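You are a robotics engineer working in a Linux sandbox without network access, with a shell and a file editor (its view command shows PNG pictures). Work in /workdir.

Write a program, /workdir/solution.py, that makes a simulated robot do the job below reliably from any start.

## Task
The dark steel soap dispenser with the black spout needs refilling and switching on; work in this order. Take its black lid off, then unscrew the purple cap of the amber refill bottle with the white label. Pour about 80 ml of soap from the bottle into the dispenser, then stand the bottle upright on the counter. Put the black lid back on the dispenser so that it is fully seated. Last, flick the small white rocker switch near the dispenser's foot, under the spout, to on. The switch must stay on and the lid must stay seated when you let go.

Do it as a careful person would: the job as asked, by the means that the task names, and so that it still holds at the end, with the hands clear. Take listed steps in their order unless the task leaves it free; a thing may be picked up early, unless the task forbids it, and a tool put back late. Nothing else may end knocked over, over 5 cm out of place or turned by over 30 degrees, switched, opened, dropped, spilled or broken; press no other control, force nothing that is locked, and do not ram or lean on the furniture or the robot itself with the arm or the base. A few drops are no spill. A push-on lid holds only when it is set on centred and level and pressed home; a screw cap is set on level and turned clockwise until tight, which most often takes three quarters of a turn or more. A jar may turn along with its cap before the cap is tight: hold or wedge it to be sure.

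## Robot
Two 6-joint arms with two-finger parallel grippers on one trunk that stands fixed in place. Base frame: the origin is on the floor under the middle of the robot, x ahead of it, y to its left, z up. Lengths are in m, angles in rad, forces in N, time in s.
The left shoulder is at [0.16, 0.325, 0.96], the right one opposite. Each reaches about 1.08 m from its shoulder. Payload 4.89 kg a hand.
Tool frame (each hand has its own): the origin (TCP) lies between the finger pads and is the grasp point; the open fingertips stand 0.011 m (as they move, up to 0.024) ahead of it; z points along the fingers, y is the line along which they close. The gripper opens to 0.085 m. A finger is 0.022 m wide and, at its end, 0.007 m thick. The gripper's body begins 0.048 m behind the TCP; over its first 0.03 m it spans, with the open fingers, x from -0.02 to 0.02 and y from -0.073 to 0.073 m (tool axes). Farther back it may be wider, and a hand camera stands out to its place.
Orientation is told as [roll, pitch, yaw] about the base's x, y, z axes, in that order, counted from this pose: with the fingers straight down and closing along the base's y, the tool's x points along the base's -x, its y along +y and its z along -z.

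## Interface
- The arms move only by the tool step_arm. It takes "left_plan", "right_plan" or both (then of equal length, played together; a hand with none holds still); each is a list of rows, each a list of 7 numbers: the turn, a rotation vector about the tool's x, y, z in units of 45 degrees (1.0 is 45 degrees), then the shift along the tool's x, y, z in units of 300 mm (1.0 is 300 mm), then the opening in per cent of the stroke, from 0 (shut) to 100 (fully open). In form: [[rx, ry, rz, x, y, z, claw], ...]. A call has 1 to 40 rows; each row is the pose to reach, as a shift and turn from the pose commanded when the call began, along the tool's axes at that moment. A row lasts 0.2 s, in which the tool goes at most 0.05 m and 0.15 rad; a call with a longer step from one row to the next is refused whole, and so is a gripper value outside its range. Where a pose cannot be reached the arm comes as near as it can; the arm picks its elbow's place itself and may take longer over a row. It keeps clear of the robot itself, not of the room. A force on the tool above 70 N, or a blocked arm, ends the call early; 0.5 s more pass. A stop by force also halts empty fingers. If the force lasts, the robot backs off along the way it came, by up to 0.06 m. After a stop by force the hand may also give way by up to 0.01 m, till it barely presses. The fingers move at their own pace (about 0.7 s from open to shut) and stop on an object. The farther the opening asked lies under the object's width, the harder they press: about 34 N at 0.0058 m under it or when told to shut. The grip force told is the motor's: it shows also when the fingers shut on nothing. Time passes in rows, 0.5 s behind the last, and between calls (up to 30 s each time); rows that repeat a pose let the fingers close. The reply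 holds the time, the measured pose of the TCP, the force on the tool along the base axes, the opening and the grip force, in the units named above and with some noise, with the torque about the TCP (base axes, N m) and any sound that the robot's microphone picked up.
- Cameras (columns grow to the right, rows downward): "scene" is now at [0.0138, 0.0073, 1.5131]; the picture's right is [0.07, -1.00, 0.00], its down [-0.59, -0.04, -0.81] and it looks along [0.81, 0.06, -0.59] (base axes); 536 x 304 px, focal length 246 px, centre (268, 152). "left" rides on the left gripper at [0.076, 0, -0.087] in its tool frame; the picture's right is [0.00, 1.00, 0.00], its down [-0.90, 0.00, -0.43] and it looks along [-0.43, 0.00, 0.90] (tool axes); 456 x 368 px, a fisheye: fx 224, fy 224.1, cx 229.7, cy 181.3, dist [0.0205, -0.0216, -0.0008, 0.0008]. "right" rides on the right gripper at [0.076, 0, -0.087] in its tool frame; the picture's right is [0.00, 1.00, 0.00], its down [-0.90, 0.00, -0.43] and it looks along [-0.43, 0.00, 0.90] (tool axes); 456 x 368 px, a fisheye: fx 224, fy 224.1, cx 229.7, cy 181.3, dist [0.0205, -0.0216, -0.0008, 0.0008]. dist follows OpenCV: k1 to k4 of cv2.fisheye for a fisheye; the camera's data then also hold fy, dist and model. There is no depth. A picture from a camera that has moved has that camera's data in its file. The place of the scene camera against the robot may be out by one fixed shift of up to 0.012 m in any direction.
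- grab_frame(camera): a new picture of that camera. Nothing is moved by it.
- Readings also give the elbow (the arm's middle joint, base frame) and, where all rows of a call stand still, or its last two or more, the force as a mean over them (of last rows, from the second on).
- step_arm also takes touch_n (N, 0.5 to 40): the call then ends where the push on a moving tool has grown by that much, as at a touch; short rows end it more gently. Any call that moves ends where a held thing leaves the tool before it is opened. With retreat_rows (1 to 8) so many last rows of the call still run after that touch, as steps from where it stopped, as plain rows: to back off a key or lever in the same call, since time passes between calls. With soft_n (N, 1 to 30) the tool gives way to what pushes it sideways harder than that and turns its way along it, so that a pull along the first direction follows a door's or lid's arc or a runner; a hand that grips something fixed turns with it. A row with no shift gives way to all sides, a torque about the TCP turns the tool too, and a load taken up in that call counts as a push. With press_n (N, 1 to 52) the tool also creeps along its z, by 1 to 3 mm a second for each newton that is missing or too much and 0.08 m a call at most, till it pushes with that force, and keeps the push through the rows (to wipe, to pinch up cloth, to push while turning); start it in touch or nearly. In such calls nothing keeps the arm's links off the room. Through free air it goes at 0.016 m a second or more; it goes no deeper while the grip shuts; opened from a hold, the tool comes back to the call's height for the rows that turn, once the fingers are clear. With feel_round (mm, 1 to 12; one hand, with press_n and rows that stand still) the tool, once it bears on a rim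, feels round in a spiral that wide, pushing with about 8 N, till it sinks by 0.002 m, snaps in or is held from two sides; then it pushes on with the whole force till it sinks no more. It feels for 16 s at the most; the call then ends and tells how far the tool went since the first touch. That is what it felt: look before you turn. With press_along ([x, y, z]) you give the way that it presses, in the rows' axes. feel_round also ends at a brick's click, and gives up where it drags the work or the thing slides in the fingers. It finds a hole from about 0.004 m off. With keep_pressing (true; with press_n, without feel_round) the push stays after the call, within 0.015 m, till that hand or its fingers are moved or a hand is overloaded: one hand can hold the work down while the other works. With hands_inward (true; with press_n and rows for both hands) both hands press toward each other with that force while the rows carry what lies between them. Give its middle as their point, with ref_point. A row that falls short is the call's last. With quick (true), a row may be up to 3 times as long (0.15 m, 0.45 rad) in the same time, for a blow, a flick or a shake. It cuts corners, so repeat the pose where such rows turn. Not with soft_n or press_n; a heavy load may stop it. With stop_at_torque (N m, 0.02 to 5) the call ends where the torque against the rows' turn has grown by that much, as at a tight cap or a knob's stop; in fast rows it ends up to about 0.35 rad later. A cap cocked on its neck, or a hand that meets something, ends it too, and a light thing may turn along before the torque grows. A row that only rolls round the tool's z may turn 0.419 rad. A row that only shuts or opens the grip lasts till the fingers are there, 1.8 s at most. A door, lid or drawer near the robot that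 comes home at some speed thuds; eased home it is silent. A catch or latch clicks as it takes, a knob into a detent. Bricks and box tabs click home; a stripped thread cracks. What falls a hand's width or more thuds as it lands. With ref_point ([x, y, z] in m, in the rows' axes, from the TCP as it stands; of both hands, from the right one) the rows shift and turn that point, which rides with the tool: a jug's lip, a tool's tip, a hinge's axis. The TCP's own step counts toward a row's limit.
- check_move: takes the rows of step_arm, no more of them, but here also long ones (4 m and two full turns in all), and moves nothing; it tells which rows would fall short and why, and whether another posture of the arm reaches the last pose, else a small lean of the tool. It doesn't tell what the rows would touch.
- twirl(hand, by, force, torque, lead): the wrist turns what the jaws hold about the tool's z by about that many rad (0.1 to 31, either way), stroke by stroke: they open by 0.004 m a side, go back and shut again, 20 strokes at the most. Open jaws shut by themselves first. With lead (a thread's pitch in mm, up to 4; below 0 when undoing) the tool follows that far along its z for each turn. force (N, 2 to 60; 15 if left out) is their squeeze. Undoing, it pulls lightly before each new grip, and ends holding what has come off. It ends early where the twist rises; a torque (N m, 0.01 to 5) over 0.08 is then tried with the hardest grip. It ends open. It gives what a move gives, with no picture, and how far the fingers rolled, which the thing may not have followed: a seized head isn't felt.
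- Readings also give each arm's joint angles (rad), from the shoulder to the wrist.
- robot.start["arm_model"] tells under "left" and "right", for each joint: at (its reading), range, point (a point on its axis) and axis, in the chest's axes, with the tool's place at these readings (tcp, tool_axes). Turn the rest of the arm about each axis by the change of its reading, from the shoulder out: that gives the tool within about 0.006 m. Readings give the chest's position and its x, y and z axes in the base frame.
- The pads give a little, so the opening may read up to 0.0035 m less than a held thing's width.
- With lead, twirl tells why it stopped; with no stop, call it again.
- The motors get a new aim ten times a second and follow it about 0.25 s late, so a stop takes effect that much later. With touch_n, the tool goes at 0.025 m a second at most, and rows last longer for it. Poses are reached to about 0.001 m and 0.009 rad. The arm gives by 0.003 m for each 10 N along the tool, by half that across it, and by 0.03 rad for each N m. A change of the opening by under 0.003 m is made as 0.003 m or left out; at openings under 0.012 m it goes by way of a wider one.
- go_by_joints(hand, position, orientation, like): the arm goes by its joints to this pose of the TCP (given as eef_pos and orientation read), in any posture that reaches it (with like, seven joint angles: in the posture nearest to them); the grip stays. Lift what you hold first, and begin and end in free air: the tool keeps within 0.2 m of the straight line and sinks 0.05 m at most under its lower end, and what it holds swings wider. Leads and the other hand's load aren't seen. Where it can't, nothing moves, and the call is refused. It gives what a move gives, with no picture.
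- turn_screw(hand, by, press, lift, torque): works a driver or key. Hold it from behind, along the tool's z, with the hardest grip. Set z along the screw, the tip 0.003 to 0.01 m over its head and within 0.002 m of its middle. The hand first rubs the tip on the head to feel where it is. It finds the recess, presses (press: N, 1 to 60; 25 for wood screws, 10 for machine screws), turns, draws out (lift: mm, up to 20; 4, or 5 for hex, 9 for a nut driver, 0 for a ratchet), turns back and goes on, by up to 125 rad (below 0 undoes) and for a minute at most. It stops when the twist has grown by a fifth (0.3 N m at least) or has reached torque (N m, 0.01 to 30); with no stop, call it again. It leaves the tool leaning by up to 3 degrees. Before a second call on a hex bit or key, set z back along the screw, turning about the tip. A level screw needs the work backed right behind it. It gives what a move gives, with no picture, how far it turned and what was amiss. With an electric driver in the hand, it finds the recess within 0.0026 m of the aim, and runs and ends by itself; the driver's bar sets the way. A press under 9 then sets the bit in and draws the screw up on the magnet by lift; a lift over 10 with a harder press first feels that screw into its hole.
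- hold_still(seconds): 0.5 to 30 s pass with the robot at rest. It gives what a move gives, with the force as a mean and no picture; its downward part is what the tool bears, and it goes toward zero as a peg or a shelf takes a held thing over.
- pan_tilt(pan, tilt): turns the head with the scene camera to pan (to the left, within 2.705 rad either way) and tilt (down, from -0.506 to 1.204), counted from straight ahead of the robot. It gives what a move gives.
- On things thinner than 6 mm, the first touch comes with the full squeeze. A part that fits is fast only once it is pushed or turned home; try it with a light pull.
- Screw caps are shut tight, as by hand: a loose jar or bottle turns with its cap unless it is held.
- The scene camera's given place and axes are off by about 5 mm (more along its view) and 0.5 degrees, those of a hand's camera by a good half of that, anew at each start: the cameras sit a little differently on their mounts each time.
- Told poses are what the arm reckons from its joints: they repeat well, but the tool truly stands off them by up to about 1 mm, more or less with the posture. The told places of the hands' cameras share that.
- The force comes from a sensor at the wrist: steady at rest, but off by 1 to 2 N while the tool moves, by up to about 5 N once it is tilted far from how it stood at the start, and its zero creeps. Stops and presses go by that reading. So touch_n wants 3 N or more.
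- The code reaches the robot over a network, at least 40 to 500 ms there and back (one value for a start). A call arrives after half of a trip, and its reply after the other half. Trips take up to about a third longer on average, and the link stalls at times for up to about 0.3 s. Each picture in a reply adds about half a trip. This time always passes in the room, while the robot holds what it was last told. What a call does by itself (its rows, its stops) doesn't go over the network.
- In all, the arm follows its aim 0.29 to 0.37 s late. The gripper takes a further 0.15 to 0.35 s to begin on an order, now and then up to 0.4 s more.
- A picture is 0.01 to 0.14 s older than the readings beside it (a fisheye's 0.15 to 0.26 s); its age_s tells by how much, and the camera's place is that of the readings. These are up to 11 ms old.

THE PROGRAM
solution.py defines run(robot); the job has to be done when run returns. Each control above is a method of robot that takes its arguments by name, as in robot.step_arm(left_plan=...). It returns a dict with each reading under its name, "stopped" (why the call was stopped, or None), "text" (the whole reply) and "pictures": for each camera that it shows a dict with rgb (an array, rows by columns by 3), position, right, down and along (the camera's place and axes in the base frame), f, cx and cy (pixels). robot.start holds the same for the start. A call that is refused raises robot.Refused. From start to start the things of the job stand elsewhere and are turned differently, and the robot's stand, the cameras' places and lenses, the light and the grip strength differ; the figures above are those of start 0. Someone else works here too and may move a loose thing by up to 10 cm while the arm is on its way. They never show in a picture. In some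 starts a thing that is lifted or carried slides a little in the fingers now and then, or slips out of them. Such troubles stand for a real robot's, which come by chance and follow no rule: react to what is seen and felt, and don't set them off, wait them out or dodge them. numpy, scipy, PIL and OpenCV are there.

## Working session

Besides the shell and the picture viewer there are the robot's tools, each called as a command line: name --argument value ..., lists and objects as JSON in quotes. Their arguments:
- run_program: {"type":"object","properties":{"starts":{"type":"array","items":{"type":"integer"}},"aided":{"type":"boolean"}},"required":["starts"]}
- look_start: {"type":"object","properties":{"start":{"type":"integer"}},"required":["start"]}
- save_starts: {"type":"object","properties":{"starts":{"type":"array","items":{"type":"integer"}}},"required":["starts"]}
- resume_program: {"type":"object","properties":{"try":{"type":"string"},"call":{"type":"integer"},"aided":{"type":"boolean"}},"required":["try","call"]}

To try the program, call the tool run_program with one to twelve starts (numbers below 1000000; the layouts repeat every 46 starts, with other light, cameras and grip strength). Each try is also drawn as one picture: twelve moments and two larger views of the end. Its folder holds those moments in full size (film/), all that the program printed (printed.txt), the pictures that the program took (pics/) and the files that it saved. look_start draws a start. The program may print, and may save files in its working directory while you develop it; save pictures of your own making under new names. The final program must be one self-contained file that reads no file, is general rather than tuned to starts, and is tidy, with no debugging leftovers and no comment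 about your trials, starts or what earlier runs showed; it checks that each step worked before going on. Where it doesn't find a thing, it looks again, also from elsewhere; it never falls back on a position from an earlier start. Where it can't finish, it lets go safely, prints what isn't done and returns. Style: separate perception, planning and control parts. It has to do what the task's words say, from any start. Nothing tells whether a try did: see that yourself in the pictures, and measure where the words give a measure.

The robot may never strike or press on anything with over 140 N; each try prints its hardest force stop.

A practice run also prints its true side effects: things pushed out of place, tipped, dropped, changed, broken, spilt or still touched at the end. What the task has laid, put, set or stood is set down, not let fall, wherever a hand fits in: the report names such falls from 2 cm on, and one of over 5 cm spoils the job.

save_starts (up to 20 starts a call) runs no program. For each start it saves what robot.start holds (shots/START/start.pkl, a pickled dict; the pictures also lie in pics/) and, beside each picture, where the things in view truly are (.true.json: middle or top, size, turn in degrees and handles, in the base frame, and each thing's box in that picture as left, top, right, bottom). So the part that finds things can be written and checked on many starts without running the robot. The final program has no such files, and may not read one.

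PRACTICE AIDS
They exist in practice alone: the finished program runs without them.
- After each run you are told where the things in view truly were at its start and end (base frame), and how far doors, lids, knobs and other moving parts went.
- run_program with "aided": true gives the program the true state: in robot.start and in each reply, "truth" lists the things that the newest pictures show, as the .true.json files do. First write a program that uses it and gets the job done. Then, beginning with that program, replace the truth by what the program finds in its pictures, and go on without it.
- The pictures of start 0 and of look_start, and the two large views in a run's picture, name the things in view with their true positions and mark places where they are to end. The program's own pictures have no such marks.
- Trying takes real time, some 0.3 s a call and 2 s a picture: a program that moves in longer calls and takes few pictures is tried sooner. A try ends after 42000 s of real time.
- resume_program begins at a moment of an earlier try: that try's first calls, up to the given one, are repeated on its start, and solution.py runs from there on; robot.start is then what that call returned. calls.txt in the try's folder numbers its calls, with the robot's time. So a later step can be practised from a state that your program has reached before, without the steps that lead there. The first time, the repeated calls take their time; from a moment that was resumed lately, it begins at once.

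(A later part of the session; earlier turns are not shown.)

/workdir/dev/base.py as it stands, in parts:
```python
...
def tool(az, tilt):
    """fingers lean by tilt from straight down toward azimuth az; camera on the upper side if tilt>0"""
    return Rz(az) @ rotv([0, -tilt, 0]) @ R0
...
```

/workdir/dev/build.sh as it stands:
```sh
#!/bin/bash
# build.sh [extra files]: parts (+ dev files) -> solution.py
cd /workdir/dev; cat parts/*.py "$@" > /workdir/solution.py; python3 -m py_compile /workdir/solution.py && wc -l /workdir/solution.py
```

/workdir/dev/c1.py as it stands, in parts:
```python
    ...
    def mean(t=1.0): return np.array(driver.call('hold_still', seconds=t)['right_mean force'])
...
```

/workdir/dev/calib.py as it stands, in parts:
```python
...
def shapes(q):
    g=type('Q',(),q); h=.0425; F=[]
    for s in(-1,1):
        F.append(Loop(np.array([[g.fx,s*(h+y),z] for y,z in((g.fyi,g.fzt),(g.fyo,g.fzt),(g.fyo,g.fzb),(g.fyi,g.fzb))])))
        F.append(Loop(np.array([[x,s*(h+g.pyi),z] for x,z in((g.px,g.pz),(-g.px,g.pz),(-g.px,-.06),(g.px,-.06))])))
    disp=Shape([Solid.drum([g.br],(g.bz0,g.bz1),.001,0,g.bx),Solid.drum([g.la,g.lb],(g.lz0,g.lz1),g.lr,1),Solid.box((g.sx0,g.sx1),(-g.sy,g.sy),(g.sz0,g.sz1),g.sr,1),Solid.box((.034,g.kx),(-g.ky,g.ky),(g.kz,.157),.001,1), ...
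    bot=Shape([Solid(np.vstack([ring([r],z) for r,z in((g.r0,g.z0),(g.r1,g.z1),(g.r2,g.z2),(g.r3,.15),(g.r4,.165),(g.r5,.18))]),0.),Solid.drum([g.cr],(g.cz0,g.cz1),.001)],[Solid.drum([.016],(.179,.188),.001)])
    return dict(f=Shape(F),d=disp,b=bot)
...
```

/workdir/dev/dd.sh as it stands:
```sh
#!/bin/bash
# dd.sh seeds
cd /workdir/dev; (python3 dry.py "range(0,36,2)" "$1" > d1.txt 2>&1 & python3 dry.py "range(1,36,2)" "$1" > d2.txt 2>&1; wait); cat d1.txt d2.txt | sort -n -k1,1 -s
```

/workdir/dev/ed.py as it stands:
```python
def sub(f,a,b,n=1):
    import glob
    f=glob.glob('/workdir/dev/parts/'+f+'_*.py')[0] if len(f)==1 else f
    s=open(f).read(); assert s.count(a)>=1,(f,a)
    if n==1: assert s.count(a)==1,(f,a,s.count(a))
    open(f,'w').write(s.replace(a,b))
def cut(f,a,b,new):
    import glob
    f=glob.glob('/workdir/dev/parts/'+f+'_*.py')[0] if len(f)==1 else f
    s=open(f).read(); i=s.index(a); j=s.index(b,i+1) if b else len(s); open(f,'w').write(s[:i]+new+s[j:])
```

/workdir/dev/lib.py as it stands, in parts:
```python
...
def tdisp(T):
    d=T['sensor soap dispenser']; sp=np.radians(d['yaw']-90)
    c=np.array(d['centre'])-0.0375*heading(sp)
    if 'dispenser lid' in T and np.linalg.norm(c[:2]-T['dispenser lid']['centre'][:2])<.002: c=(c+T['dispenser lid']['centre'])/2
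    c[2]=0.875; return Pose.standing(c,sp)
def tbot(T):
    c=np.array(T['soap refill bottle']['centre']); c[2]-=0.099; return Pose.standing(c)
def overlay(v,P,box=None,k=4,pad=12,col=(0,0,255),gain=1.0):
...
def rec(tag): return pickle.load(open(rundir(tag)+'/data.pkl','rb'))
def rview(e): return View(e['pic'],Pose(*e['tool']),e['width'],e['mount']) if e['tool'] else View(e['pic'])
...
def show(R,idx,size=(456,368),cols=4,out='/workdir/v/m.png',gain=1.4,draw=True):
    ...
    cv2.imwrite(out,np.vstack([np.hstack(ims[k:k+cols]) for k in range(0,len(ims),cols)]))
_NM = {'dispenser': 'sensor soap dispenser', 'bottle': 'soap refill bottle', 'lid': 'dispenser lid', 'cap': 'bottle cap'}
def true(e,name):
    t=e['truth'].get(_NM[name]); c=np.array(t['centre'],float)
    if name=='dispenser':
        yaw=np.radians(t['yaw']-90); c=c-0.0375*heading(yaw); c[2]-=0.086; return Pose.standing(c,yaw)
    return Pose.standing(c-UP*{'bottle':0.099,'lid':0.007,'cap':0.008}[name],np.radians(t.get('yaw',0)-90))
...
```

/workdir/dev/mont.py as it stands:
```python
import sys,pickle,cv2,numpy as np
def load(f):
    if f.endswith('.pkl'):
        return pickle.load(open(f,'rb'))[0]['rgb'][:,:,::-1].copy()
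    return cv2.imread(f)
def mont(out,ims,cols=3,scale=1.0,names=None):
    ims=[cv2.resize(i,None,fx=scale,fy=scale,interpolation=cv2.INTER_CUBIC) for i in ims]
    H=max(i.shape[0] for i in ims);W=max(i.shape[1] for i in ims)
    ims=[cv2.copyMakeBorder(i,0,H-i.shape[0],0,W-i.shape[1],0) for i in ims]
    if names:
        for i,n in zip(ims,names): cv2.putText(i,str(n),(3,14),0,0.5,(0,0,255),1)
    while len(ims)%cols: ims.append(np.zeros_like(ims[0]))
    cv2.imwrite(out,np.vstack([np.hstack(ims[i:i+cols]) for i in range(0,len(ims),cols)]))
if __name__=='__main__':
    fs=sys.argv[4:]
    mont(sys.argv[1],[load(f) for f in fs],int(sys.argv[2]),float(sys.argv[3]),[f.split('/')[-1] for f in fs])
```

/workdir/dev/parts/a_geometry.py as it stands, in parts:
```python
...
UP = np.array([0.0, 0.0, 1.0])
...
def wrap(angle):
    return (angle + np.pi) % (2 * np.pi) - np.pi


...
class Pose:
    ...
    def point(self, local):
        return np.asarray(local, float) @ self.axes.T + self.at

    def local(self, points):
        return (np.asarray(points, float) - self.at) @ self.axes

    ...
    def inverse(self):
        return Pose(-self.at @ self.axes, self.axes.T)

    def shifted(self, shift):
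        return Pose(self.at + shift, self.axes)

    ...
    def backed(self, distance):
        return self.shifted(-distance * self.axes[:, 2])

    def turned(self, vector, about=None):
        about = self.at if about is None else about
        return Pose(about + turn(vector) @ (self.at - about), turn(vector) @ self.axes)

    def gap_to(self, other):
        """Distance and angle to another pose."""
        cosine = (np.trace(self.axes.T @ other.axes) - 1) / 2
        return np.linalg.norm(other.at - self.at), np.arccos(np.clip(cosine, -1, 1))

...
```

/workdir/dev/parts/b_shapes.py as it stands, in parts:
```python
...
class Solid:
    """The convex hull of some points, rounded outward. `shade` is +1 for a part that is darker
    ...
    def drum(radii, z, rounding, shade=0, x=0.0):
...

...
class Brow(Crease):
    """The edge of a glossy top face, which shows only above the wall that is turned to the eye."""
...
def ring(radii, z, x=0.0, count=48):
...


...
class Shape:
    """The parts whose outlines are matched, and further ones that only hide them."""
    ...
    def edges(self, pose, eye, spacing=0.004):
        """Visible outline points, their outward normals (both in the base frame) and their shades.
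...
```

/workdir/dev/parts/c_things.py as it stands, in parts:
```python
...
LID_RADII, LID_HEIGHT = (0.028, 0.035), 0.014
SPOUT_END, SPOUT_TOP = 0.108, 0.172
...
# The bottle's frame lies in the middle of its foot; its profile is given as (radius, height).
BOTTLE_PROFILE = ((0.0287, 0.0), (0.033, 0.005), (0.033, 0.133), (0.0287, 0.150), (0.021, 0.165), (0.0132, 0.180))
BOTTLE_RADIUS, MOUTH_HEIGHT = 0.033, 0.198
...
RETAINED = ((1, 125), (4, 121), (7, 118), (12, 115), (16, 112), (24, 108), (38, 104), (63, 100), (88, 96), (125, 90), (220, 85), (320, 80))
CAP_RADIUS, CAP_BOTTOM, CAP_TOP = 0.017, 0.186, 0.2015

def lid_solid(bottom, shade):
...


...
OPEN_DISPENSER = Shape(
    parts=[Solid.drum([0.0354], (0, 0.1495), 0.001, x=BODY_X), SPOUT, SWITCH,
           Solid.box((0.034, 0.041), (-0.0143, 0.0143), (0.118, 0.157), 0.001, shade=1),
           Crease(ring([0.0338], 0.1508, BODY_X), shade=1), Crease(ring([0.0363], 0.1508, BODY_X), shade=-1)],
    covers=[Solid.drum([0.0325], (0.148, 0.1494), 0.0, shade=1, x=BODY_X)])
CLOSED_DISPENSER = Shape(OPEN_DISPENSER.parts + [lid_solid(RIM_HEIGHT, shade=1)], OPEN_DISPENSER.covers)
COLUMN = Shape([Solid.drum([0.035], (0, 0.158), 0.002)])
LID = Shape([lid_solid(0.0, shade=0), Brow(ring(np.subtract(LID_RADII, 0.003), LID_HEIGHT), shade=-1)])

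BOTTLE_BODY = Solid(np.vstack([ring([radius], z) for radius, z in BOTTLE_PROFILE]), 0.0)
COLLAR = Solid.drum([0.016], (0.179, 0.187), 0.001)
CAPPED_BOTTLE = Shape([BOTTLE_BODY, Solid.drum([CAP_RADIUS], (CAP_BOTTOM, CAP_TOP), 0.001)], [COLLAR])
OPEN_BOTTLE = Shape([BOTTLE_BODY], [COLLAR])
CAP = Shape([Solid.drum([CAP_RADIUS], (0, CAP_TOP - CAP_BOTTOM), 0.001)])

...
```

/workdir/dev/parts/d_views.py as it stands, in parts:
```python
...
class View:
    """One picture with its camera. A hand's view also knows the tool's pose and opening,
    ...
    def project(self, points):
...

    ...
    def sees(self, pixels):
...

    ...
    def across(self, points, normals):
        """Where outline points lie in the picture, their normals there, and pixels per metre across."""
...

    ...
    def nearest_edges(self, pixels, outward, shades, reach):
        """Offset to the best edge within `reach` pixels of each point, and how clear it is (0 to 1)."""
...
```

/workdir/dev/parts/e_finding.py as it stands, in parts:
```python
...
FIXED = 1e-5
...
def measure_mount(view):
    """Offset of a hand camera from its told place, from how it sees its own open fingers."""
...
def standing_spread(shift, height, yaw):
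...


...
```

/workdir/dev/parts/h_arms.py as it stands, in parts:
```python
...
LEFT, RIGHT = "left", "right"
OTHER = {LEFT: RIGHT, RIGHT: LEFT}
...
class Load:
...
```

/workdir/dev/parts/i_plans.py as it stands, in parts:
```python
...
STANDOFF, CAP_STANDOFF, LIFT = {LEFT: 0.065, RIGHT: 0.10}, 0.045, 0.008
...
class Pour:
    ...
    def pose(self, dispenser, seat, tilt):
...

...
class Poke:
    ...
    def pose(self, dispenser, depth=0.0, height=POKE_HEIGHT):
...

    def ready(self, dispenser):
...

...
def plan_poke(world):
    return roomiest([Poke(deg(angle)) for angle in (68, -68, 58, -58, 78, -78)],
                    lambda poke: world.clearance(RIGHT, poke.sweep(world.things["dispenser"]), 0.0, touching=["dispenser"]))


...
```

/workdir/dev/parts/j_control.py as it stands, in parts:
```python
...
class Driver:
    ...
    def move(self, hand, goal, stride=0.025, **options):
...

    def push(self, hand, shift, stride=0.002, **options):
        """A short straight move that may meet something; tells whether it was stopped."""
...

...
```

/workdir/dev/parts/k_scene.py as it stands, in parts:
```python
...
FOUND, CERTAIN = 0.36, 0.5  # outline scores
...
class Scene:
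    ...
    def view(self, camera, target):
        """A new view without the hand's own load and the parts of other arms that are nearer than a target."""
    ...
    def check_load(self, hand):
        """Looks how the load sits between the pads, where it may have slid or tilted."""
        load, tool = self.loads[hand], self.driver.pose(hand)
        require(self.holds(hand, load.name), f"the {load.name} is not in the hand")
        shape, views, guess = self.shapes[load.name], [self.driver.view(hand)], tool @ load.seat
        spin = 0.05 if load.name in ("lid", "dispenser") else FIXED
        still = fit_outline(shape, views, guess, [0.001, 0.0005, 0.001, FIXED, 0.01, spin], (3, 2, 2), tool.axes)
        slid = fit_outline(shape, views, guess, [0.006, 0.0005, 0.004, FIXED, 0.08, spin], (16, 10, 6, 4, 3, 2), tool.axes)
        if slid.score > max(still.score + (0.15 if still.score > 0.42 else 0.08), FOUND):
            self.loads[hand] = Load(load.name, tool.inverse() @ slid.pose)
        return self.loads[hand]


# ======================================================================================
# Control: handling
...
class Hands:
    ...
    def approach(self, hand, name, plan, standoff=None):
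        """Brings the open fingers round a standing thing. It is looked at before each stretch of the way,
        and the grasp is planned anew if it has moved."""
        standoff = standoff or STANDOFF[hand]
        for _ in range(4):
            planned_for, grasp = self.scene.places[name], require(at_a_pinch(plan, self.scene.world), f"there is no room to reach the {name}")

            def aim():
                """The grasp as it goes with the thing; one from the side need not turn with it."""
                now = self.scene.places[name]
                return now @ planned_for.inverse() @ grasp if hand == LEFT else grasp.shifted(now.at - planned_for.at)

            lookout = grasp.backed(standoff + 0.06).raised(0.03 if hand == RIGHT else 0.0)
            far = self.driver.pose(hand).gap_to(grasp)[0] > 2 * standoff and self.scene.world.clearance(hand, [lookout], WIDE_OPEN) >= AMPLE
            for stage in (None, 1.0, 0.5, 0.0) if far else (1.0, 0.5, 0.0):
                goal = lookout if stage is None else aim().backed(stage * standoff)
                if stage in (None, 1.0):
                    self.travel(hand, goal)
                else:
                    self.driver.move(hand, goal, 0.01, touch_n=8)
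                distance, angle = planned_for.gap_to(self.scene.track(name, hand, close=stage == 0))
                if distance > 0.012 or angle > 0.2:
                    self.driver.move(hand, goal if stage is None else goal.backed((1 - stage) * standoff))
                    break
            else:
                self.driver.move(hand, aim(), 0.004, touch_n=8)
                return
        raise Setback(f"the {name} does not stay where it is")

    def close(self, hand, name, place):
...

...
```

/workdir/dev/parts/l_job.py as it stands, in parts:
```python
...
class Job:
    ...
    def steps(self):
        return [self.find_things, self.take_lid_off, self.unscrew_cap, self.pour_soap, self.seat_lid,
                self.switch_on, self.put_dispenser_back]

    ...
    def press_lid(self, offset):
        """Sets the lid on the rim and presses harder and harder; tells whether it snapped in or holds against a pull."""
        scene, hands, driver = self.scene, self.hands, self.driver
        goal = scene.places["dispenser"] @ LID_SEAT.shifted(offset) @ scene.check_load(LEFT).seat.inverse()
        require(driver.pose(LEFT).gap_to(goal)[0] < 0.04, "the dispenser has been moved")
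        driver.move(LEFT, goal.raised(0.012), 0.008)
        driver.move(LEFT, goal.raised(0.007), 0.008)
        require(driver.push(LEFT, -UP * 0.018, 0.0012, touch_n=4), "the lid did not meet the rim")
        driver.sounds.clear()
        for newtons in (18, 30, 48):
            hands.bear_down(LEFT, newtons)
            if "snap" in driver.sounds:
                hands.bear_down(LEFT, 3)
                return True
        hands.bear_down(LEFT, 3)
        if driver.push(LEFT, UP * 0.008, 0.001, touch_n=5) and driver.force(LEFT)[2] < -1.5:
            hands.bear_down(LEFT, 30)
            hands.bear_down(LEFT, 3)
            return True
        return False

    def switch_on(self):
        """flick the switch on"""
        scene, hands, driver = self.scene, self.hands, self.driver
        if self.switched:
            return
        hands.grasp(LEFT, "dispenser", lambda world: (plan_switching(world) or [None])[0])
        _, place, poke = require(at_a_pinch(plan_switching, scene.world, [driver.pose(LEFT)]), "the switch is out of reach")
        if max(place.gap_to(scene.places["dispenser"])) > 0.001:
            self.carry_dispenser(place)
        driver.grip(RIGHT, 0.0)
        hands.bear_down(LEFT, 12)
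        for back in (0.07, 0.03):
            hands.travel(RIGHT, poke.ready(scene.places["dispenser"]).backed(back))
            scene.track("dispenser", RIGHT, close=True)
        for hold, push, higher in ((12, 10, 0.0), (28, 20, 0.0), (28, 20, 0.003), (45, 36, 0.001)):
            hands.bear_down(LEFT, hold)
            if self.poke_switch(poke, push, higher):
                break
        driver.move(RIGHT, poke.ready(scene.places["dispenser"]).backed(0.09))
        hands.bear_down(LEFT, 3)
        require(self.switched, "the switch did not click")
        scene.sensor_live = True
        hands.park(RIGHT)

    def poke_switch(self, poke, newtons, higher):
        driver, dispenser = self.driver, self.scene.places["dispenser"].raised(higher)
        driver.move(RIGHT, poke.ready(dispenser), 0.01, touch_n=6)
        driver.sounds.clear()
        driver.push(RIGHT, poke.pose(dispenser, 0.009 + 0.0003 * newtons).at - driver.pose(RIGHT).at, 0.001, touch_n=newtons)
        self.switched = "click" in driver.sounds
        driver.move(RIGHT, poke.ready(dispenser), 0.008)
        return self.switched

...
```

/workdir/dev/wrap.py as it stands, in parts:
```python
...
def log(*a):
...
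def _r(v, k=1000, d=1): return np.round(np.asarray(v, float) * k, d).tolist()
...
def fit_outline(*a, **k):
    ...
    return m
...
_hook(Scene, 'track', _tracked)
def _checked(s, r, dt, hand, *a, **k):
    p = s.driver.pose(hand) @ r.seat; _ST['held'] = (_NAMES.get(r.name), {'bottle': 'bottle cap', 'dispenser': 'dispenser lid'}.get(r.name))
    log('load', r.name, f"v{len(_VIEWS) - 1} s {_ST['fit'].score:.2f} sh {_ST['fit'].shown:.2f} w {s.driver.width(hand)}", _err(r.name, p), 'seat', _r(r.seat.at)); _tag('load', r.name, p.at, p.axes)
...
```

View /workdir/v/m.png

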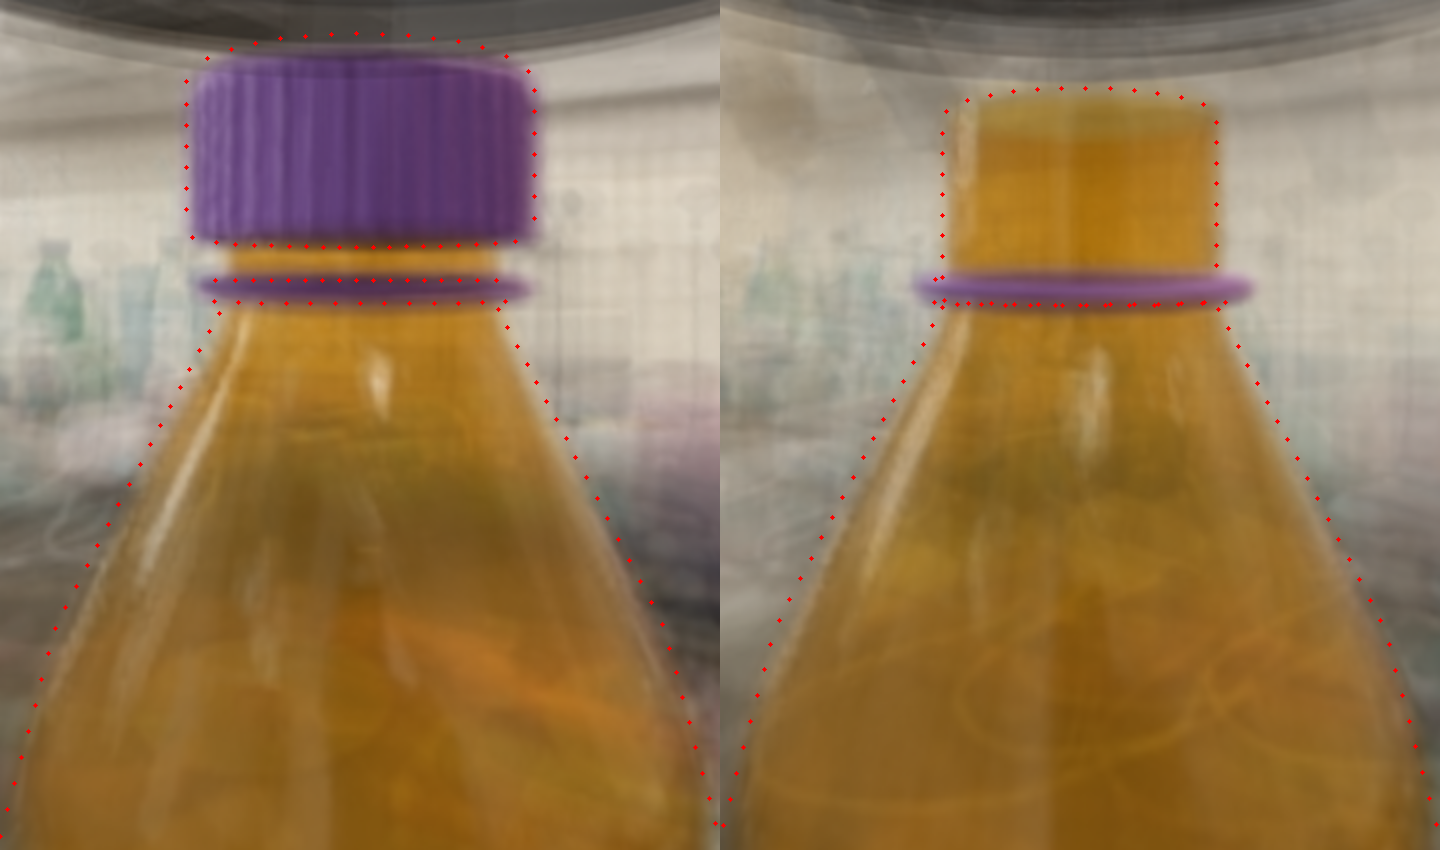

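```bash
cd /workdir/dev && cat > mk.py <<'E'
exec(open('lib.py').read())
S=[]
for tag in ['026_start6','026_start7','026_start14','026_start12','026_start11','026_start4','026_start15','025_start1','025_start9','025_start5','025_start10','025_start2','024_start0','024_start13','024_start8']:
    R=rec(tag); M={h:np.median([measure_mount(View(e['pic'],Pose(*e['tool']),e['width'])) for e in R['views'] if e['camera']==h and e['width']>.084],0) for h in OTHER}
    for i,e in enumerate(R['views']):
        if e.get('tags'): e['mount']=M.get(e['camera']); e['tag']=tag; e['i']=i; e['truth']={k:v for k,v in e['truth'].items() if k in _NM.values()}; S.append(e)
pickle.dump(S,open('tagged.pkl','wb')); print(len(S))
E
python3 mk.py; cat > x.py <<'E'
exec(open('lib.py').read())
S=pickle.load(open('tagged.pkl','rb'))
for kind,cam in (('load','right'),('track','right'),('track','left')):
    Z=[];O=[];Cl=[]
    for e in S:
        if e['camera']==cam and e['tags'][0][:2]==(kind,'bottle') and e['truth']['soap refill bottle']['tilt']==0:
            v=rview(e); p=true(e,'bottle'); p=fit_outline(OPEN_BOTTLE,[v],p,[.001,.001,FIXED,FIXED,FIXED,FIXED],(3,2)).pose if 0 else p
            P,N,sh=Shape([BOTTLE_BODY],[COLLAR]).edges(p,v.eye,.002); px,out,sc=v.across(P,N); k=v.sees(px)
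            o,c=v.nearest_edges(px[k],out[k],sh[k],5); Z+=list(p.local(P[k])[:,2]); O+=list(o/sc[k]); Cl+=list(c)
    Z,O,Cl=map(np.array,(Z,O,Cl)); print(kind,cam)
    print([(round(z,3),round(float(np.median(O[m])*1000),2)) for z in np.r_[0,np.arange(.004,.125,.03),np.arange(.125,.18,.005)] for m in [(abs(Z-z)<.0025)&(Cl>.5)] if m.sum()>20])
E
python3 x.py | sed 's/np.float64//g'
```

```text
1032
load right
[((0.064), -0.6), ((0.094), 0.11), ((0.13), -0.91), ((0.135), -0.45), ((0.14), 0.14), ((0.145), -0.07), ((0.15), -0.69), ((0.155), -0.61), ((0.16), -0.57), ((0.165), -0.55), ((0.17), -0.56), ((0.175), -0.64)]
track right
[((0.0), 0.44), ((0.004), 0.01), ((0.034), -0.04), ((0.064), 0.03), ((0.094), 0.06), ((0.124), -0.39), ((0.125), -0.39), ((0.13), -0.43), ((0.135), -0.01), ((0.14), 0.52), ((0.145), 0.4), ((0.15), -0.22), ((0.155), -0.55), ((0.16), -0.64), ((0.165), -0.69), ((0.17), -0.66), ((0.175), -0.54)]
track left
[((0.0), 0.93), ((0.004), 0.35), ((0.034), -0.18), ((0.064), 0.0), ((0.094), -0.09), ((0.124), -0.41), ((0.125), -0.44), ((0.13), -0.62), ((0.135), -0.15), ((0.14), 0.3), ((0.145), 0.15), ((0.15), -0.23), ((0.155), -0.97), ((0.16), -1.01), ((0.165), -0.94), ((0.17), -0.87), ((0.175), -0.68)]
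```

```bash
cd /workdir/dev && cat > ev.py <<'E'
exec(open('lib.py').read())
S=pickle.load(open('tagged.pkl','rb'))
def shape_of(e,name):
    T=e['truth']
    if name=='bottle': return CAPPED_BOTTLE if e['step']!='pour_soap' and np.linalg.norm(np.subtract(T['bottle cap']['centre'],T['soap refill bottle']['centre']))<.1 else OPEN_BOTTLE
    if name=='dispenser': return CLOSED_DISPENSER if e['step'] in('switch_on','put_dispenser_back','take_lid_off') else OPEN_DISPENSER
    return {'lid':LID,'cap':CAP}[name]
def bottle_tracks():
    out={}
    for e in S:
        if e['tags'][0][:2]==('track','bottle'):
            v=rview(e); t=true(e,'bottle'); m=fit_outline(shape_of(e,'bottle'),[v],Pose(np.r_[t.at[:2]+[.002,-.002],.875]),standing_spread(.006,.001,FIXED),(9,6,4,3,2,2))
            d=np.linalg.norm(v.eye-t.at-UP*.15); key=(e['camera'],'top' if v.tool.axes[2,2]<-.99 else 'near' if d<.16 else 'far')
            out.setdefault(key,[]).append((m.score,1000*np.linalg.norm((m.pose.at-t.at)[:2]),1000*(m.pose.at[2]-.875)))
    for k,a in sorted(out.items()): a=np.array(a); print(k,len(a),'score',np.percentile(a[:,0],[0,10,50]).round(2),'err',np.percentile(a[:,1],[50,90,100]).round(1),'z',np.percentile(a[:,2],[5,50,95]).round(1))
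E
cat > x.py <<'E'
exec(open('ev.py').read()); bottle_tracks()
exec(open('ed.py').read())
sub('c','((0.0287, 0.0), (0.033, 0.005), (0.033, 0.133), (0.0287, 0.150), (0.021, 0.165), (0.0132, 0.180))','((0.030, 0.0), (0.033, 0.004), (0.033, 0.115), (0.0324, 0.133), (0.0313, 0.142), (0.0281, 0.150), (0.0125, 0.180))')
sub('c','0.017, 0.186, 0.2015','0.0169, 0.186, 0.2003')
cut('c','COLLAR =','CAP = Shape','''COLLAR = Solid.drum([0.0165], (0.180, 0.1826), 0.0012)
NECK = Solid.drum([0.0134], (0.181, MOUTH_HEIGHT), 0.0003)
CAPPED_BOTTLE = Shape([BOTTLE_BODY, COLLAR, Solid.drum([CAP_RADIUS], (CAP_BOTTOM, CAP_TOP), 0.001)], [NECK])
OPEN_BOTTLE = Shape([BOTTLE_BODY, COLLAR, NECK])
''')
exec(open('ev.py').read()); bottle_tracks()
E
python3 x.py; grep -n "SPOUT_END\|TALL" parts/*
```

```text
('left', 'far') 66 score [0.59 0.68 0.76] err [1.1 2.2 3.1] z [-1.4 -0.6 -0.1]
('left', 'top') 36 score [0.38 0.45 0.51] err [0.7 1.6 2.1] z [-0.4 -0.1  0.2]
('right', 'far') 141 score [0.53 0.67 0.74] err [1.  1.7 2.4] z [-0.9 -0.3  0.7]
('right', 'near') 64 score [0.39 0.46 0.66] err [0.9 3.5 5.8] z [-1.3 -0.4  0.5]
('left', 'far') 66 score [0.66 0.73 0.79] err [0.9 1.8 2.4] z [-1.5 -0.3  0.7]
('left', 'top') 36 score [0.36 0.47 0.53] err [0.8 1.5 2.2] z [0.  0.2 0.4]
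('right', 'far') 141 score [0.61 0.69 0.76] err [1.  1.9 2.9] z [-1.  -0.1  1. ]
('right', 'near') 64 score [0.43 0.49 0.65] err [1.1 2.9 7. ] z [-0.7  0.4  1. ]
parts/c_things.py:5:SPOUT_END, SPOUT_TOP = 0.108, 0.172
parts/g_counter.py:5:    CELL, TALL = 0.005, 0.30
parts/g_counter.py:25:        self.levels = np.array([-0.001, 0.02, 0.04, 0.06, 0.09, 0.12, 0.16, 0.2, 0.25, self.TALL + 0.001])
parts/g_counter.py:80:        top = np.full(self.cells.shape[:2], self.TALL)
parts/g_counter.py:83:            for height in np.arange(0.01, min(self.TALL, 0.8 * (view.eye[2] - self.level)), 0.01):
```

```bash
cd /workdir/dev && cat >> parts/e_finding.py <<'E'


def fit_held(shape, view, expected, spins):
    """Where a thing is between the pads. It may have slid down and tilted about the line along which they close."""
    tool, spin = view.tool, 0.05 if spins else FIXED
    still = fit_outline(shape, [view], expected, [0.001, 0.0005, 0.001, FIXED, 0.01, spin], (3, 2, 2), tool.axes)
    if still.score > 0.6:
        return still
    down = -UP + tool.axes[:, 1] * tool.axes[2, 1]
    guesses = [expected.turned(tool.axes[:, 1] * tilt, tool.at).shifted(down * drop)
               for drop in (0.0, 0.005, 0.01, 0.016, 0.023) for tilt in (0.0, -0.08, 0.08)]
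    matches = [fit_outline(shape, [view], guess, [0.004, 0.0005, 0.004, FIXED, 0.06, spin], (10, 6, 4, 3, 2), tool.axes) for guess in guesses]
    return max([replace(still, score=still.score + 0.1)] + matches, key=lambda match: match.score)
E
cat > x.py <<'E'
exec(open('ev.py').read())
rng=np.random.default_rng(0); out={}
for e in S:
    t=e['tags'][-1]
    if t[0]=='load' and e['tag']!='026_start11':
        name=t[1]; v=rview(e); p=Pose(t[2],t[3]); sh=shape_of(e,name); mid=UP*{'bottle':.19,'dispenser':.01}.get(name,0)
        spin=name in('lid','dispenser'); t0=time.time()
        m0=fit_held(sh,v,p,spin); dt=time.time()-t0
        still=fit_outline(sh,[v],p,[0.001,0.0005,0.001,FIXED,0.01,.05 if spin else FIXED],(3,2,2),v.tool.axes)
        amp={'bottle':.02,'dispenser':.012,'lid':.005,'cap':.005}[name]
        q=p.shifted(v.tool.axes[:,0]*rng.uniform(-1,1)*.002*(e['camera']=='left')+(UP-v.tool.axes[:,1]*v.tool.axes[2,1])*rng.uniform(.2,1)*amp).turned(v.tool.axes[:,1]*rng.uniform(-.1,.1),v.tool.at)
        m1=fit_held(sh,v,q,spin)
        E=lambda m:1000*np.linalg.norm(m.pose.point(mid)-p.point(mid)); A=lambda m:np.degrees(np.arccos(min(1,m.pose.axes[:,2]@p.axes[:,2])))
        out.setdefault(name,[]).append((still.score,E(m0),A(m0),m1.score,E(m1),A(m1),1000*np.linalg.norm(q.point(mid)-p.point(mid)),dt,still.shown))
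for k,a in out.items():
    a=np.array(a); P=lambda i,q,d=1:np.percentile(a[:,i],q).round(d)
    print(k,len(a),'still',P(0,[0,10,50],2),'e0',P(1,[50,90,100]),'a0',P(2,[50,90,100]),'| slid s',P(3,[0,10,50],2),'e',P(4,[50,90,100]),'a',P(5,[50,90,100]),'was',P(6,[50,100]),'dt',P(7,[50,100],2),'sh',P(8,[0,50],2))
E
python3 x.py
```

```text
bottle 135 still [0.21 0.32 0.46] e0 [2.2 5.  9.7] a0 [0.4 2.9 5.8] | slid s [0.4  0.55 0.63] e [ 2.6  5.2 11. ] a [0.6 2.2 5.7] was [12.2 22.2] dt [0.17 0.21] sh [0.47 0.53]
lid 102 still [0.48 0.55 0.67] e0 [0.5 1.  3.2] a0 [0.2 1.4 8. ] | slid s [0.56 0.59 0.7 ] e [1.2 3.8 5.2] a [2.5 6.9 9.9] was [3.7 5.8] dt [0.01 0.18] sh [0.83 0.87]
cap 39 still [0.41 0.48 0.62] e0 [1.3 3.4 4.6] a0 [0.1 5.5 5.7] | slid s [0.6  0.7  0.84] e [3.1 4.2 4.8] a [3.2 5.5 8.1] was [3.9 5.2] dt [0.  0.1] sh [0.65 0.69]
dispenser 25 still [0.43 0.51 0.64] e0 [0.5 1.  5. ] a0 [0.1 0.4 1.9] | slid s [0.54 0.56 0.66] e [1.1 3.5 4.8] a [0.2 0.5 1.9] was [10.  15.1] dt [0.01 0.33] sh [0.37 0.54]
```

```bash
cd /workdir/dev && cat > x.py <<'E'
exec(open('ev.py').read())
A=[]
for e in S:
    t=e['tags'][-1]
    if t[0]=='load' and t[1]=='bottle':
        v=rview(e); p=Pose(t[2],t[3]); sh=shape_of(e,'bottle'); T=e['truth']['soap refill bottle']; c=np.array(T['centre'])
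        m=fit_held(sh,v,p,False); L=lambda q:1000*v.tool.axes.T@(q.point(UP*.099)-c)
        A.append([*L(p),*L(m.pose),np.degrees(p.lean)-T['tilt'],np.degrees(m.pose.lean)-T['tilt'],m.score,T['tilt']])
        if e['tag']=='026_start11' or abs(A[-1][7])>2.5: print(e['tag'],e['i'],np.round(A[-1],1))
A=np.array(A); print(np.median(A,0).round(1)); print(np.percentile(abs(A),90,axis=0).round(1))
E
python3 x.py
```

```text
026_start7 47 [-3.4  2.2 -1.  -3.3  2.3 -2.  -0.8  3.2  0.5  1. ]
026_start11 23 [ 0.3 -0.2 -0.4  0.5 -0.2  0.4  0.   0.3  0.6  0. ]
026_start11 24 [ 6.7  0.4  1.1 -0.6  0.3  1.3 -1.9  0.4  0.6  2. ]
026_start11 36 [ 6.5 -0.5  0.5  0.3  0.1  1.4 -0.7  0.4  0.7  1. ]
026_start11 37 [-2.2  0.7 -1.3 -0.7  0.2 -4.2 -0.3  1.1  0.7  1. ]
026_start11 39 [-1.8  0.9 -1.4 -0.3  0.4  0.4 -0.3 -0.3  0.6 60. ]
026_start11 41 [-2.2  0.8 -1.2 -0.1 -0.3  2.3  0.1  0.1  0.7 85. ]
026_start11 43 [-2.2  0.7 -1.2 -0.7  0.  -3.8  0.1  2.6  0.7  0. ]
026_start11 44 [-1.8  0.5 -1.4  0.8 -0.2  1.3  0.1  0.5  0.8  0. ]
025_start9 35 [-2.1  2.1  1.8 -0.4  1.5  2.   1.6  4.2  0.5  0. ]
025_start9 42 [-0.9  1.9  4.4 -1.1  1.6  2.8  0.2  4.7  0.5  0. ]
025_start5 40 [-0.8  2.5  0.8 -1.6  1.5 -0.1  0.3  3.9  0.5  0. ]
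025_start5 46 [-0.4  1.3  1.  -1.3  0.6 -0.1  0.2  3.9  0.6  0. ]
[-0.8  0.5  1.   0.1  0.3  0.8  0.1  0.2  0.6  1. ]
[ 2.4  2.1  2.8  1.6  1.5  3.   0.9  1.3  0.7 85. ]
```

```bash
cd /workdir/dev && cp x.py x1.py && cat > x.py <<'E'
exec(open('ed.py').read())
cut('e','def fit_held(',None,'''def fit_held(shape, view, expected, spins):
    """Where a thing is between the pads. It may have slid down and tilted about the line along which they close."""
    tool, spin = view.tool, 0.05 if spins else 0.005
    still = fit_outline(shape, [view], expected, [0.002, 0.001, 0.001, FIXED, 0.003, spin], (6, 4, 3, 2), tool.axes)
    down = -UP + tool.axes[:, 1] * tool.axes[2, 1]
    guesses = [expected.turned(tool.axes[:, 1] * tilt, tool.at).shifted(down * drop)
               for drop in (0.0, 0.005, 0.01, 0.016, 0.023) for tilt in (0.0, -0.08, 0.08)]
    matches = [fit_outline(shape, [view], guess, [0.004, 0.001, 0.003, FIXED, 0.02, spin], (10, 6, 4, 3, 2), tool.axes) for guess in guesses]
    return max([still] + matches, key=lambda match: match.score + 0.06 * (match is still) - 0.5 * match.pose.gap_to(expected)[1])
''')
E
python3 x.py; python3 x1.py; cat > x2.py <<'E'
exec(open('ev.py').read())
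out={}
for e in S:
    t=e['tags'][-1]
    if t[0]=='load' and t[1] in('lid','dispenser') :
        v=rview(e); p=Pose(t[2],t[3]); n=t[1]; m=fit_held(shape_of(e,n),v,p,True); T=true(e,n)
        if np.linalg.norm(T.at-p.at)<.012: out.setdefault(n,[]).append([*(1000*v.tool.axes.T@(p.at-T.at)),*(1000*v.tool.axes.T@(m.pose.at-T.at)),np.degrees(m.pose.lean),m.score,57.3*wrap(p.yaw-T.yaw),57.3*wrap(m.pose.yaw-T.yaw)])
for n,A in out.items(): A=np.array(A); print(n,len(A)); print(np.median(A,0).round(1)); print(np.percentile(abs(A),90,axis=0).round(1)); print(abs(A).max(0).round(1))
E
python3 x2.py
```

```text
026_start7 41 [ 1.5  1.6  3.6  1.8  1.6  4.2 -0.8  2.6  0.7  1. ]
026_start7 47 [-3.4  2.2 -1.  -3.3  2.3 -2.  -0.8  3.3  0.5  1. ]
026_start11 23 [ 0.3 -0.2 -0.4 -0.2 -0.3  0.5  0.   0.1  0.6  0. ]
026_start11 24 [ 6.7  0.4  1.1 -0.1  0.5  2.6 -1.9  1.6  0.6  2. ]
026_start11 36 [ 6.5 -0.5  0.5  0.  -0.1  0.3 -0.7 -0.4  0.7  1. ]
026_start11 37 [-2.2  0.7 -1.3  0.   0.2 -0.4 -0.3 -0.6  0.7  1. ]
026_start11 39 [-1.8  0.9 -1.4 -0.3  0.3 -0.5 -0.3 -0.2  0.6 60. ]
026_start11 41 [-2.2  0.8 -1.2 -0.5 -0.5  1.1  0.1  0.3  0.7 85. ]
026_start11 43 [-2.2  0.7 -1.2  0.1  0.1 -0.1  0.1  0.2  0.7  0. ]
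026_start11 44 [-1.8  0.5 -1.4  0.7 -0.3  0.9  0.1  0.2  0.7  0. ]
025_start9 42 [-0.9  1.9  4.4 -1.1  1.6  3.   0.2  4.6  0.5  0. ]
[-0.8  0.5  1.   0.2  0.2  0.9  0.1  0.1  0.6  1. ]
[ 2.4  2.1  2.8  1.5  1.4  2.3  0.9  1.1  0.7 85. ]
lid 111
[ 0.4 -0.   0.8  0.4  0.1  0.7  0.3  0.7  0.1  0.1]
[1.4 0.9 2.1 1.7 0.8 2.2 5.  0.8 2.8 2.3]
[  3.3   1.9   3.3   3.3   1.5   3.5   6.8   0.8 179.9 180. ]
dispenser 25
[ 0.4  0.3 -0.1  0.9  0.2 -0.7  0.2  0.7  0.  -0.2]
[2.1 1.1 2.2 2.5 1.2 2.  0.6 0.7 0.8 1.4]
[6.  1.5 5.5 6.1 1.8 5.7 3.6 0.8 1.6 1.9]
```

```bash
cd /workdir/dev && cat > x.py <<'E'
exec(open('ed.py').read())
sub('e','[0.002, 0.001, 0.001, FIXED, 0.003, spin]','[0.002, 0.001, 0.001, FIXED, FIXED, spin]')
sub('e','0.06 * (match is still) - 0.5 *','0.12 * (match is still) - 0.5 *')
E
python3 x.py; python3 x1.py | tail -5; python3 x2.py; cat > x.py <<'E'
exec(open('ev.py').read())
from collections import Counter as Cn
for e in S:
    t=e['tags'][-1]
    if t[0]=='load' and t[1]=='lid':
        v=rview(e); p=Pose(t[2],t[3]); m=fit_held(LID,v,p,True)
        if m.pose.lean>.03: print(e['tag'],e['i'],e['step'],np.degrees([p.lean,m.pose.lean]).round(1),round(m.score,2),e['truth']['dispenser lid']['tilt'],np.degrees(np.arccos(-v.tool.axes[2,2])).round())
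E
python3 x.py
```

```text
026_start11 43 [-2.2  0.7 -1.2  0.1  0.1 -0.1  0.1  0.2  0.7  0. ]
026_start11 44 [-1.8  0.5 -1.4  0.7 -0.3  0.9  0.1  0.2  0.7  0. ]
025_start9 42 [-0.9  1.9  4.4 -1.1  1.6  3.   0.2  4.6  0.5  0. ]
[-0.8  0.5  1.   0.2  0.2  0.9  0.1  0.1  0.6  1. ]
[ 2.4  2.1  2.8  1.5  1.4  2.2  0.9  0.9  0.7 85. ]
lid 111
[ 0.4 -0.   0.8  0.6  0.1  0.6  0.2  0.7  0.1  0.1]
[1.4 0.9 2.1 1.7 0.8 2.  3.8 0.8 2.8 2.5]
[  3.3   1.9   3.3   3.3   1.5   3.5   6.8   0.8 179.9 179.9]
dispenser 25
[ 0.4  0.3 -0.1  1.   0.2 -0.7  0.2  0.7  0.  -0.2]
[2.1 1.1 2.2 2.5 1.2 2.  0.5 0.7 0.8 1.5]
[6.  1.5 5.5 6.1 1.8 5.7 3.6 0.8 1.6 1.9]
026_start7 64 seat_lid [5.4 5.4] 0.76 0 1.0
026_start14 47 seat_lid [6.7 6.7] 0.66 0 0.0
026_start14 48 seat_lid [6.7 6.7] 0.67 0 0.0
026_start11 15 take_lid_off [3.8 3.8] 0.62 0 10.0
026_start11 60 seat_lid [5.7 5.7] 0.73 0 10.0
025_start2 19 take_lid_off [3. 3.] 0.74 0 0.0
025_start2 20 take_lid_off [3. 3.] 0.75 0 0.0
025_start2 61 seat_lid [3.8 3.8] 0.71 0 0.0
024_start0 51 seat_lid [5.2 5.3] 0.77 0 10.0
024_start13 13 take_lid_off [5. 5.] 0.75 0 0.0
024_start13 14 take_lid_off [5. 5.] 0.74 0 0.0
024_start13 95 seat_lid [4.5 4.5] 0.7 0 0.0
024_start13 96 seat_lid [4.5 4.5] 0.7 0 0.0
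024_start13 104 seat_lid [6.8 6.8] 0.78 2 5.0
024_start8 26 take_lid_off [2.7 2.7] 0.71 0 0.0
024_start8 27 take_lid_off [2.7 2.7] 0.7 0 0.0
024_start8 77 seat_lid [0.  3.5] 0.77 0 0.0
024_start8 78 seat_lid [0. 2.] 0.74 0 0.0
024_start8 80 seat_lid [3.6 3.6] 0.71 0 0.0
```

```bash
cd /workdir/dev && cat > x.py <<'E'
exec(open('ev.py').read())
ims=[]
for tag,i in (('026_start14',47),('024_start0',51),('024_start13',13),('024_start8',77)):
    e=next(e for e in S if e['tag']==tag and e['i']==i); v=rview(e); t=e['tags'][-1]; p=Pose(t[2],t[3]); T=true(e,'lid')
    P=LID.edges(T,v.eye,.004)[0]; uv=v.project(P); c=uv.mean(0).astype(int); box=(c[0]-90,c[1]-75,c[0]+90,c[1]+75)
    m=fit_held(LID,v,p,True)
    ims.append(np.vstack([overlay(v,P,box,k=2,gain=2.),overlay(v,LID.edges(m.pose,v.eye,.004)[0],box,k=2,gain=2.)]))
    print(fit_outline(LID,[v],T,[0.002,0.001,0.001,FIXED,FIXED,.05],(6,4,3,2),v.tool.axes).score,m.score)
cv2.imwrite('/workdir/v/m.png',np.hstack(ims))
E
python3 x.py
```

```text
0.5246218977663438 0.6561975194192581
0.6755430660366384 0.7703963035474424
0.5919048798235151 0.7493830833605092
0.5463404658761017 0.7693236341804519
```

View /workdir/v/m.png

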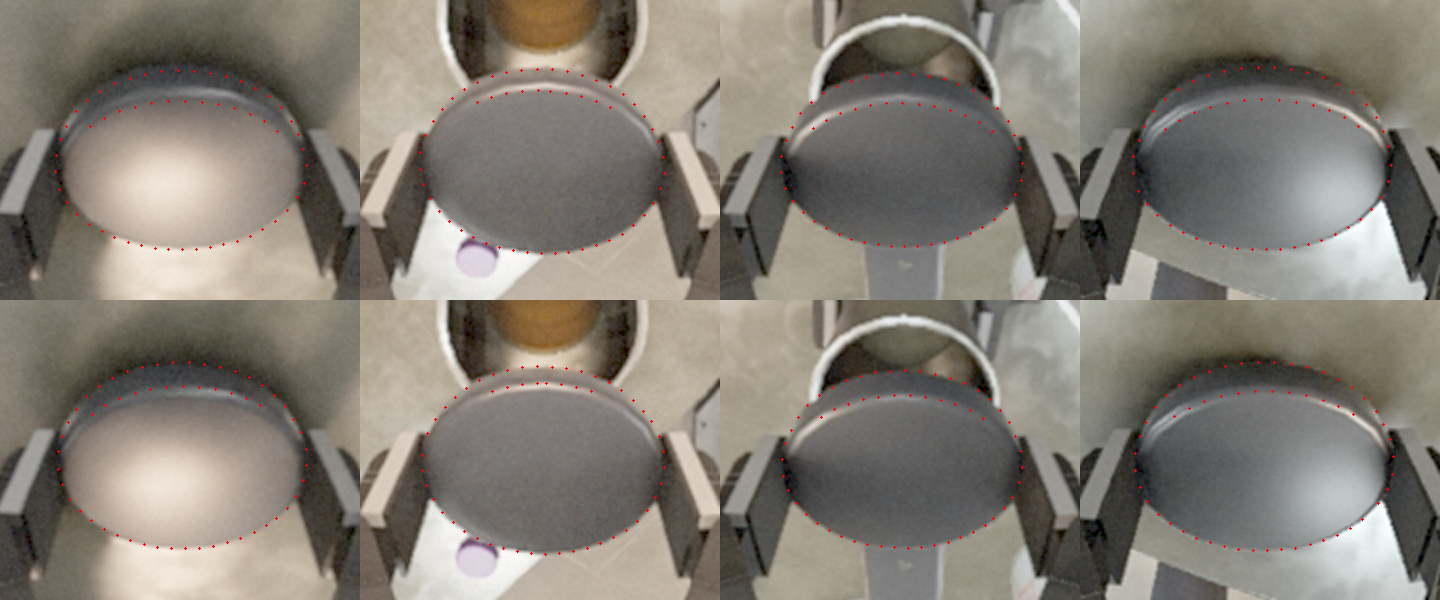

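```bash
cd /workdir/dev && cat > x.py <<'E'
exec(open('ev.py').read())
E=[(e['tags'][-1][0],rview(e),true(e,'lid')) for e in S if e['tags'][-1][1]=='lid' and e['truth']['dispenser lid']['tilt']==0 and np.linalg.norm(true(e,'lid').at-e['tags'][-1][2])<.01]
for dr,dz in ((.003,0),(.002,.0002),(.0014,.0006),(.0009,.0012),(None,0)):
    sh=Shape([lid_solid(0.0,0)]+([Brow(ring(np.subtract(LID_RADII,dr),LID_HEIGHT-dz),shade=-1)] if dr else []))
    for kind in('load','track'):
        A=[]
        for k,v,T in E:
            if k==kind:
                m=fit_outline(sh,[v],T.shifted([.001,.001,0]),[.004,.001,.003,FIXED,FIXED,.05],(10,6,4,3,2),v.tool.axes) if k=='load' else fit_outline(sh,[v],T.shifted([.002,.002,0]),standing_spread(.006,.001,.1),(9,6,4,3,2,2))
                A.append([m.score,*(1000*v.tool.axes.T@(m.pose.at-T.at))])
        A=np.array(A); print(dr,kind,len(A),np.percentile(A[:,0],[0,10,50]).round(2),np.median(A[:,1:],0).round(1),np.percentile(abs(A[:,1:]),95,axis=0).round(1))
E
python3 x.py
```

```text
0.003 load 89 [0.46 0.52 0.62] [ 1.1 -0.  -0.4] [3.9 1.  3.3]
0.003 track 73 [0.22 0.51 0.63] [ 0.3  0.  -0. ] [1.7 1.9 1.1]
0.002 load 89 [0.43 0.48 0.65] [ 1.2  0.1 -0.4] [2.6 1.1 2.3]
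0.002 track 73 [0.22 0.53 0.65] [ 0.6  0.  -0.1] [2.1 2.1 1. ]
0.0014 load 89 [0.44 0.57 0.65] [ 0.9  0.1 -0.4] [2.6 1.1 2.5]
0.0014 track 73 [0.23 0.61 0.69] [ 0.7  0.  -0.1] [1.9 2.1 1.1]
0.0009 load 89 [0.46 0.55 0.64] [0.2 0.1 0. ] [2.3 1.1 2.9]
0.0009 track 73 [0.23 0.6  0.69] [0.3 0.  0. ] [1.5 1.7 1.1]
None load 89 [0.46 0.55 0.7 ] [ 0.7  0.1 -0.1] [5.8 1.1 4.9]
None track 73 [0.29 0.49 0.68] [ 0.2 -0.   0.1] [4.3 1.5 1.1]
```

```bash
cd /workdir/dev && cat > x.py <<'E'
exec(open('ed.py').read())
sub('c','Brow(ring(np.subtract(LID_RADII, 0.003), LID_HEIGHT), shade=-1)','Brow(ring(np.subtract(LID_RADII, 0.001), LID_HEIGHT - 0.0011), shade=-1)')
sub('c','SPOUT_END, SPOUT_TOP = 0.108, 0.172','SPOUT_TOP = 0.172')
cut('e','def fit_held(',None,'''def fit_held(name, shape, view, expected):
    """Where a thing is between the pads. It may have slid down, and tilted about the line along which they close;
    on a flat thing, that tilt does not show."""
    tool, spin = view.tool, 0.005 if name == "bottle" else 0.05
    tilts, give = ((0.0,), FIXED) if name in ("lid", "cap") else ((0.0, -0.08, 0.08), 0.02)
    still = fit_outline(shape, [view], expected, [0.002, 0.001, 0.001, FIXED, FIXED, spin], (6, 4, 3, 2), tool.axes)
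    down = tool.axes[:, 1] * tool.axes[2, 1] - UP
    guesses = [expected.turned(tool.axes[:, 1] * tilt, tool.at).shifted(down * drop) for drop in (0.0, 0.005, 0.01, 0.016, 0.023) for tilt in tilts]
    slid = [fit_outline(shape, [view], guess, [0.004, 0.001, 0.003, FIXED, give, spin], (10, 6, 4, 3, 2), tool.axes) for guess in guesses]
    return max([still] + slid, key=lambda match: match.score + 0.12 * (match is still) - 0.5 * match.pose.gap_to(expected)[1])
''')
cut('k','        shape, views, guess = self.shapes[load.name]','        return self.loads[hand]\n\n\n# ====','''        match = fit_held(load.name, self.shapes[load.name], self.driver.view(hand), tool @ load.seat)
        if match.score >= FOUND:
            self.loads[hand] = Load(load.name, tool.inverse() @ match.pose)
''')
sub('k','close=stage == 0))','close=stage == 0 or steadied))')
sub('k','''        standoff = standoff or STANDOFF[hand]
''','''        standoff, steadied = standoff or STANDOFF[hand], getattr(self.scene.loads[OTHER[hand]], "name", None) == name
''')
sub('i','(68, -68, 58, -58, 78, -78)','(65, -65, 58, -58, 72, -72)')
sub('l','''        driver.move(RIGHT, poke.ready(dispenser), 0.01, touch_n=6)
        driver.sounds.clear()
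''','''        driver.sounds.clear()
        driver.push(RIGHT, poke.ready(dispenser).at - driver.pose(RIGHT).at, 0.005, touch_n=6)
''')
sub('l','''        driver.move(RIGHT, poke.ready(dispenser), 0.008)
''','''        driver.move(RIGHT, poke.pose(dispenser, -0.018), 0.008)
''')
sub('l','''        for hold, push, higher in''','''        driver.move(RIGHT, poke.ready(scene.places["dispenser"]).backed(0.03))
        for hold, push, higher in''')
sub('wrap.py','''def _checked(s, r, dt, hand, *a, **k):''','''_held = fit_held
def fit_held(name, shape, view, expected):
    m = _held(name, shape, view, expected); _ST['fit'] = m; d = expected.gap_to(m.pose)
    if d[0] > .003 or d[1] > .04: log('SLID', name, _r(view.tool.axes.T @ (m.pose.at - expected.at)), _r(d[1], 57.3), f's {m.score:.2f}')
    return m
def _checked(s, r, dt, hand, *a, **k):''')
E
python3 x.py; sed -i 's/fit_held(shape_of(e,n),v,p,True)/fit_held(n,shape_of(e,n),v,p)/' x2.py; python3 x2.py; Q=300 ./dd.sh "[0]"; grep -c . d1.txt;  ./build.sh wrap.py
```

```text
lid 111
[ 0.4 -0.   0.8  0.3  0.   0.6  0.2  0.6  0.1 -0.1]
[1.4 0.9 2.1 1.7 0.8 2.2 3.8 0.8 2.8 2.4]
[  3.3   1.9   3.3   3.3   1.5   3.5   6.8   0.8 179.9 180. ]
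dispenser 25
[ 0.4  0.3 -0.1  1.   0.2 -0.7  0.2  0.7  0.  -0.2]
[2.1 1.1 2.2 2.5 1.2 2.  0.5 0.7 0.8 1.5]
[6.  1.5 5.5 6.1 1.8 5.7 3.6 0.8 1.6 1.9]
26 0 867  d(0,45) |unsc d(3,-1) b(38,27) 10s |pour b(32,-29) |seat |swit poke65 |put_ d(3,-44) 
1
2182 /workdir/solution.py
```

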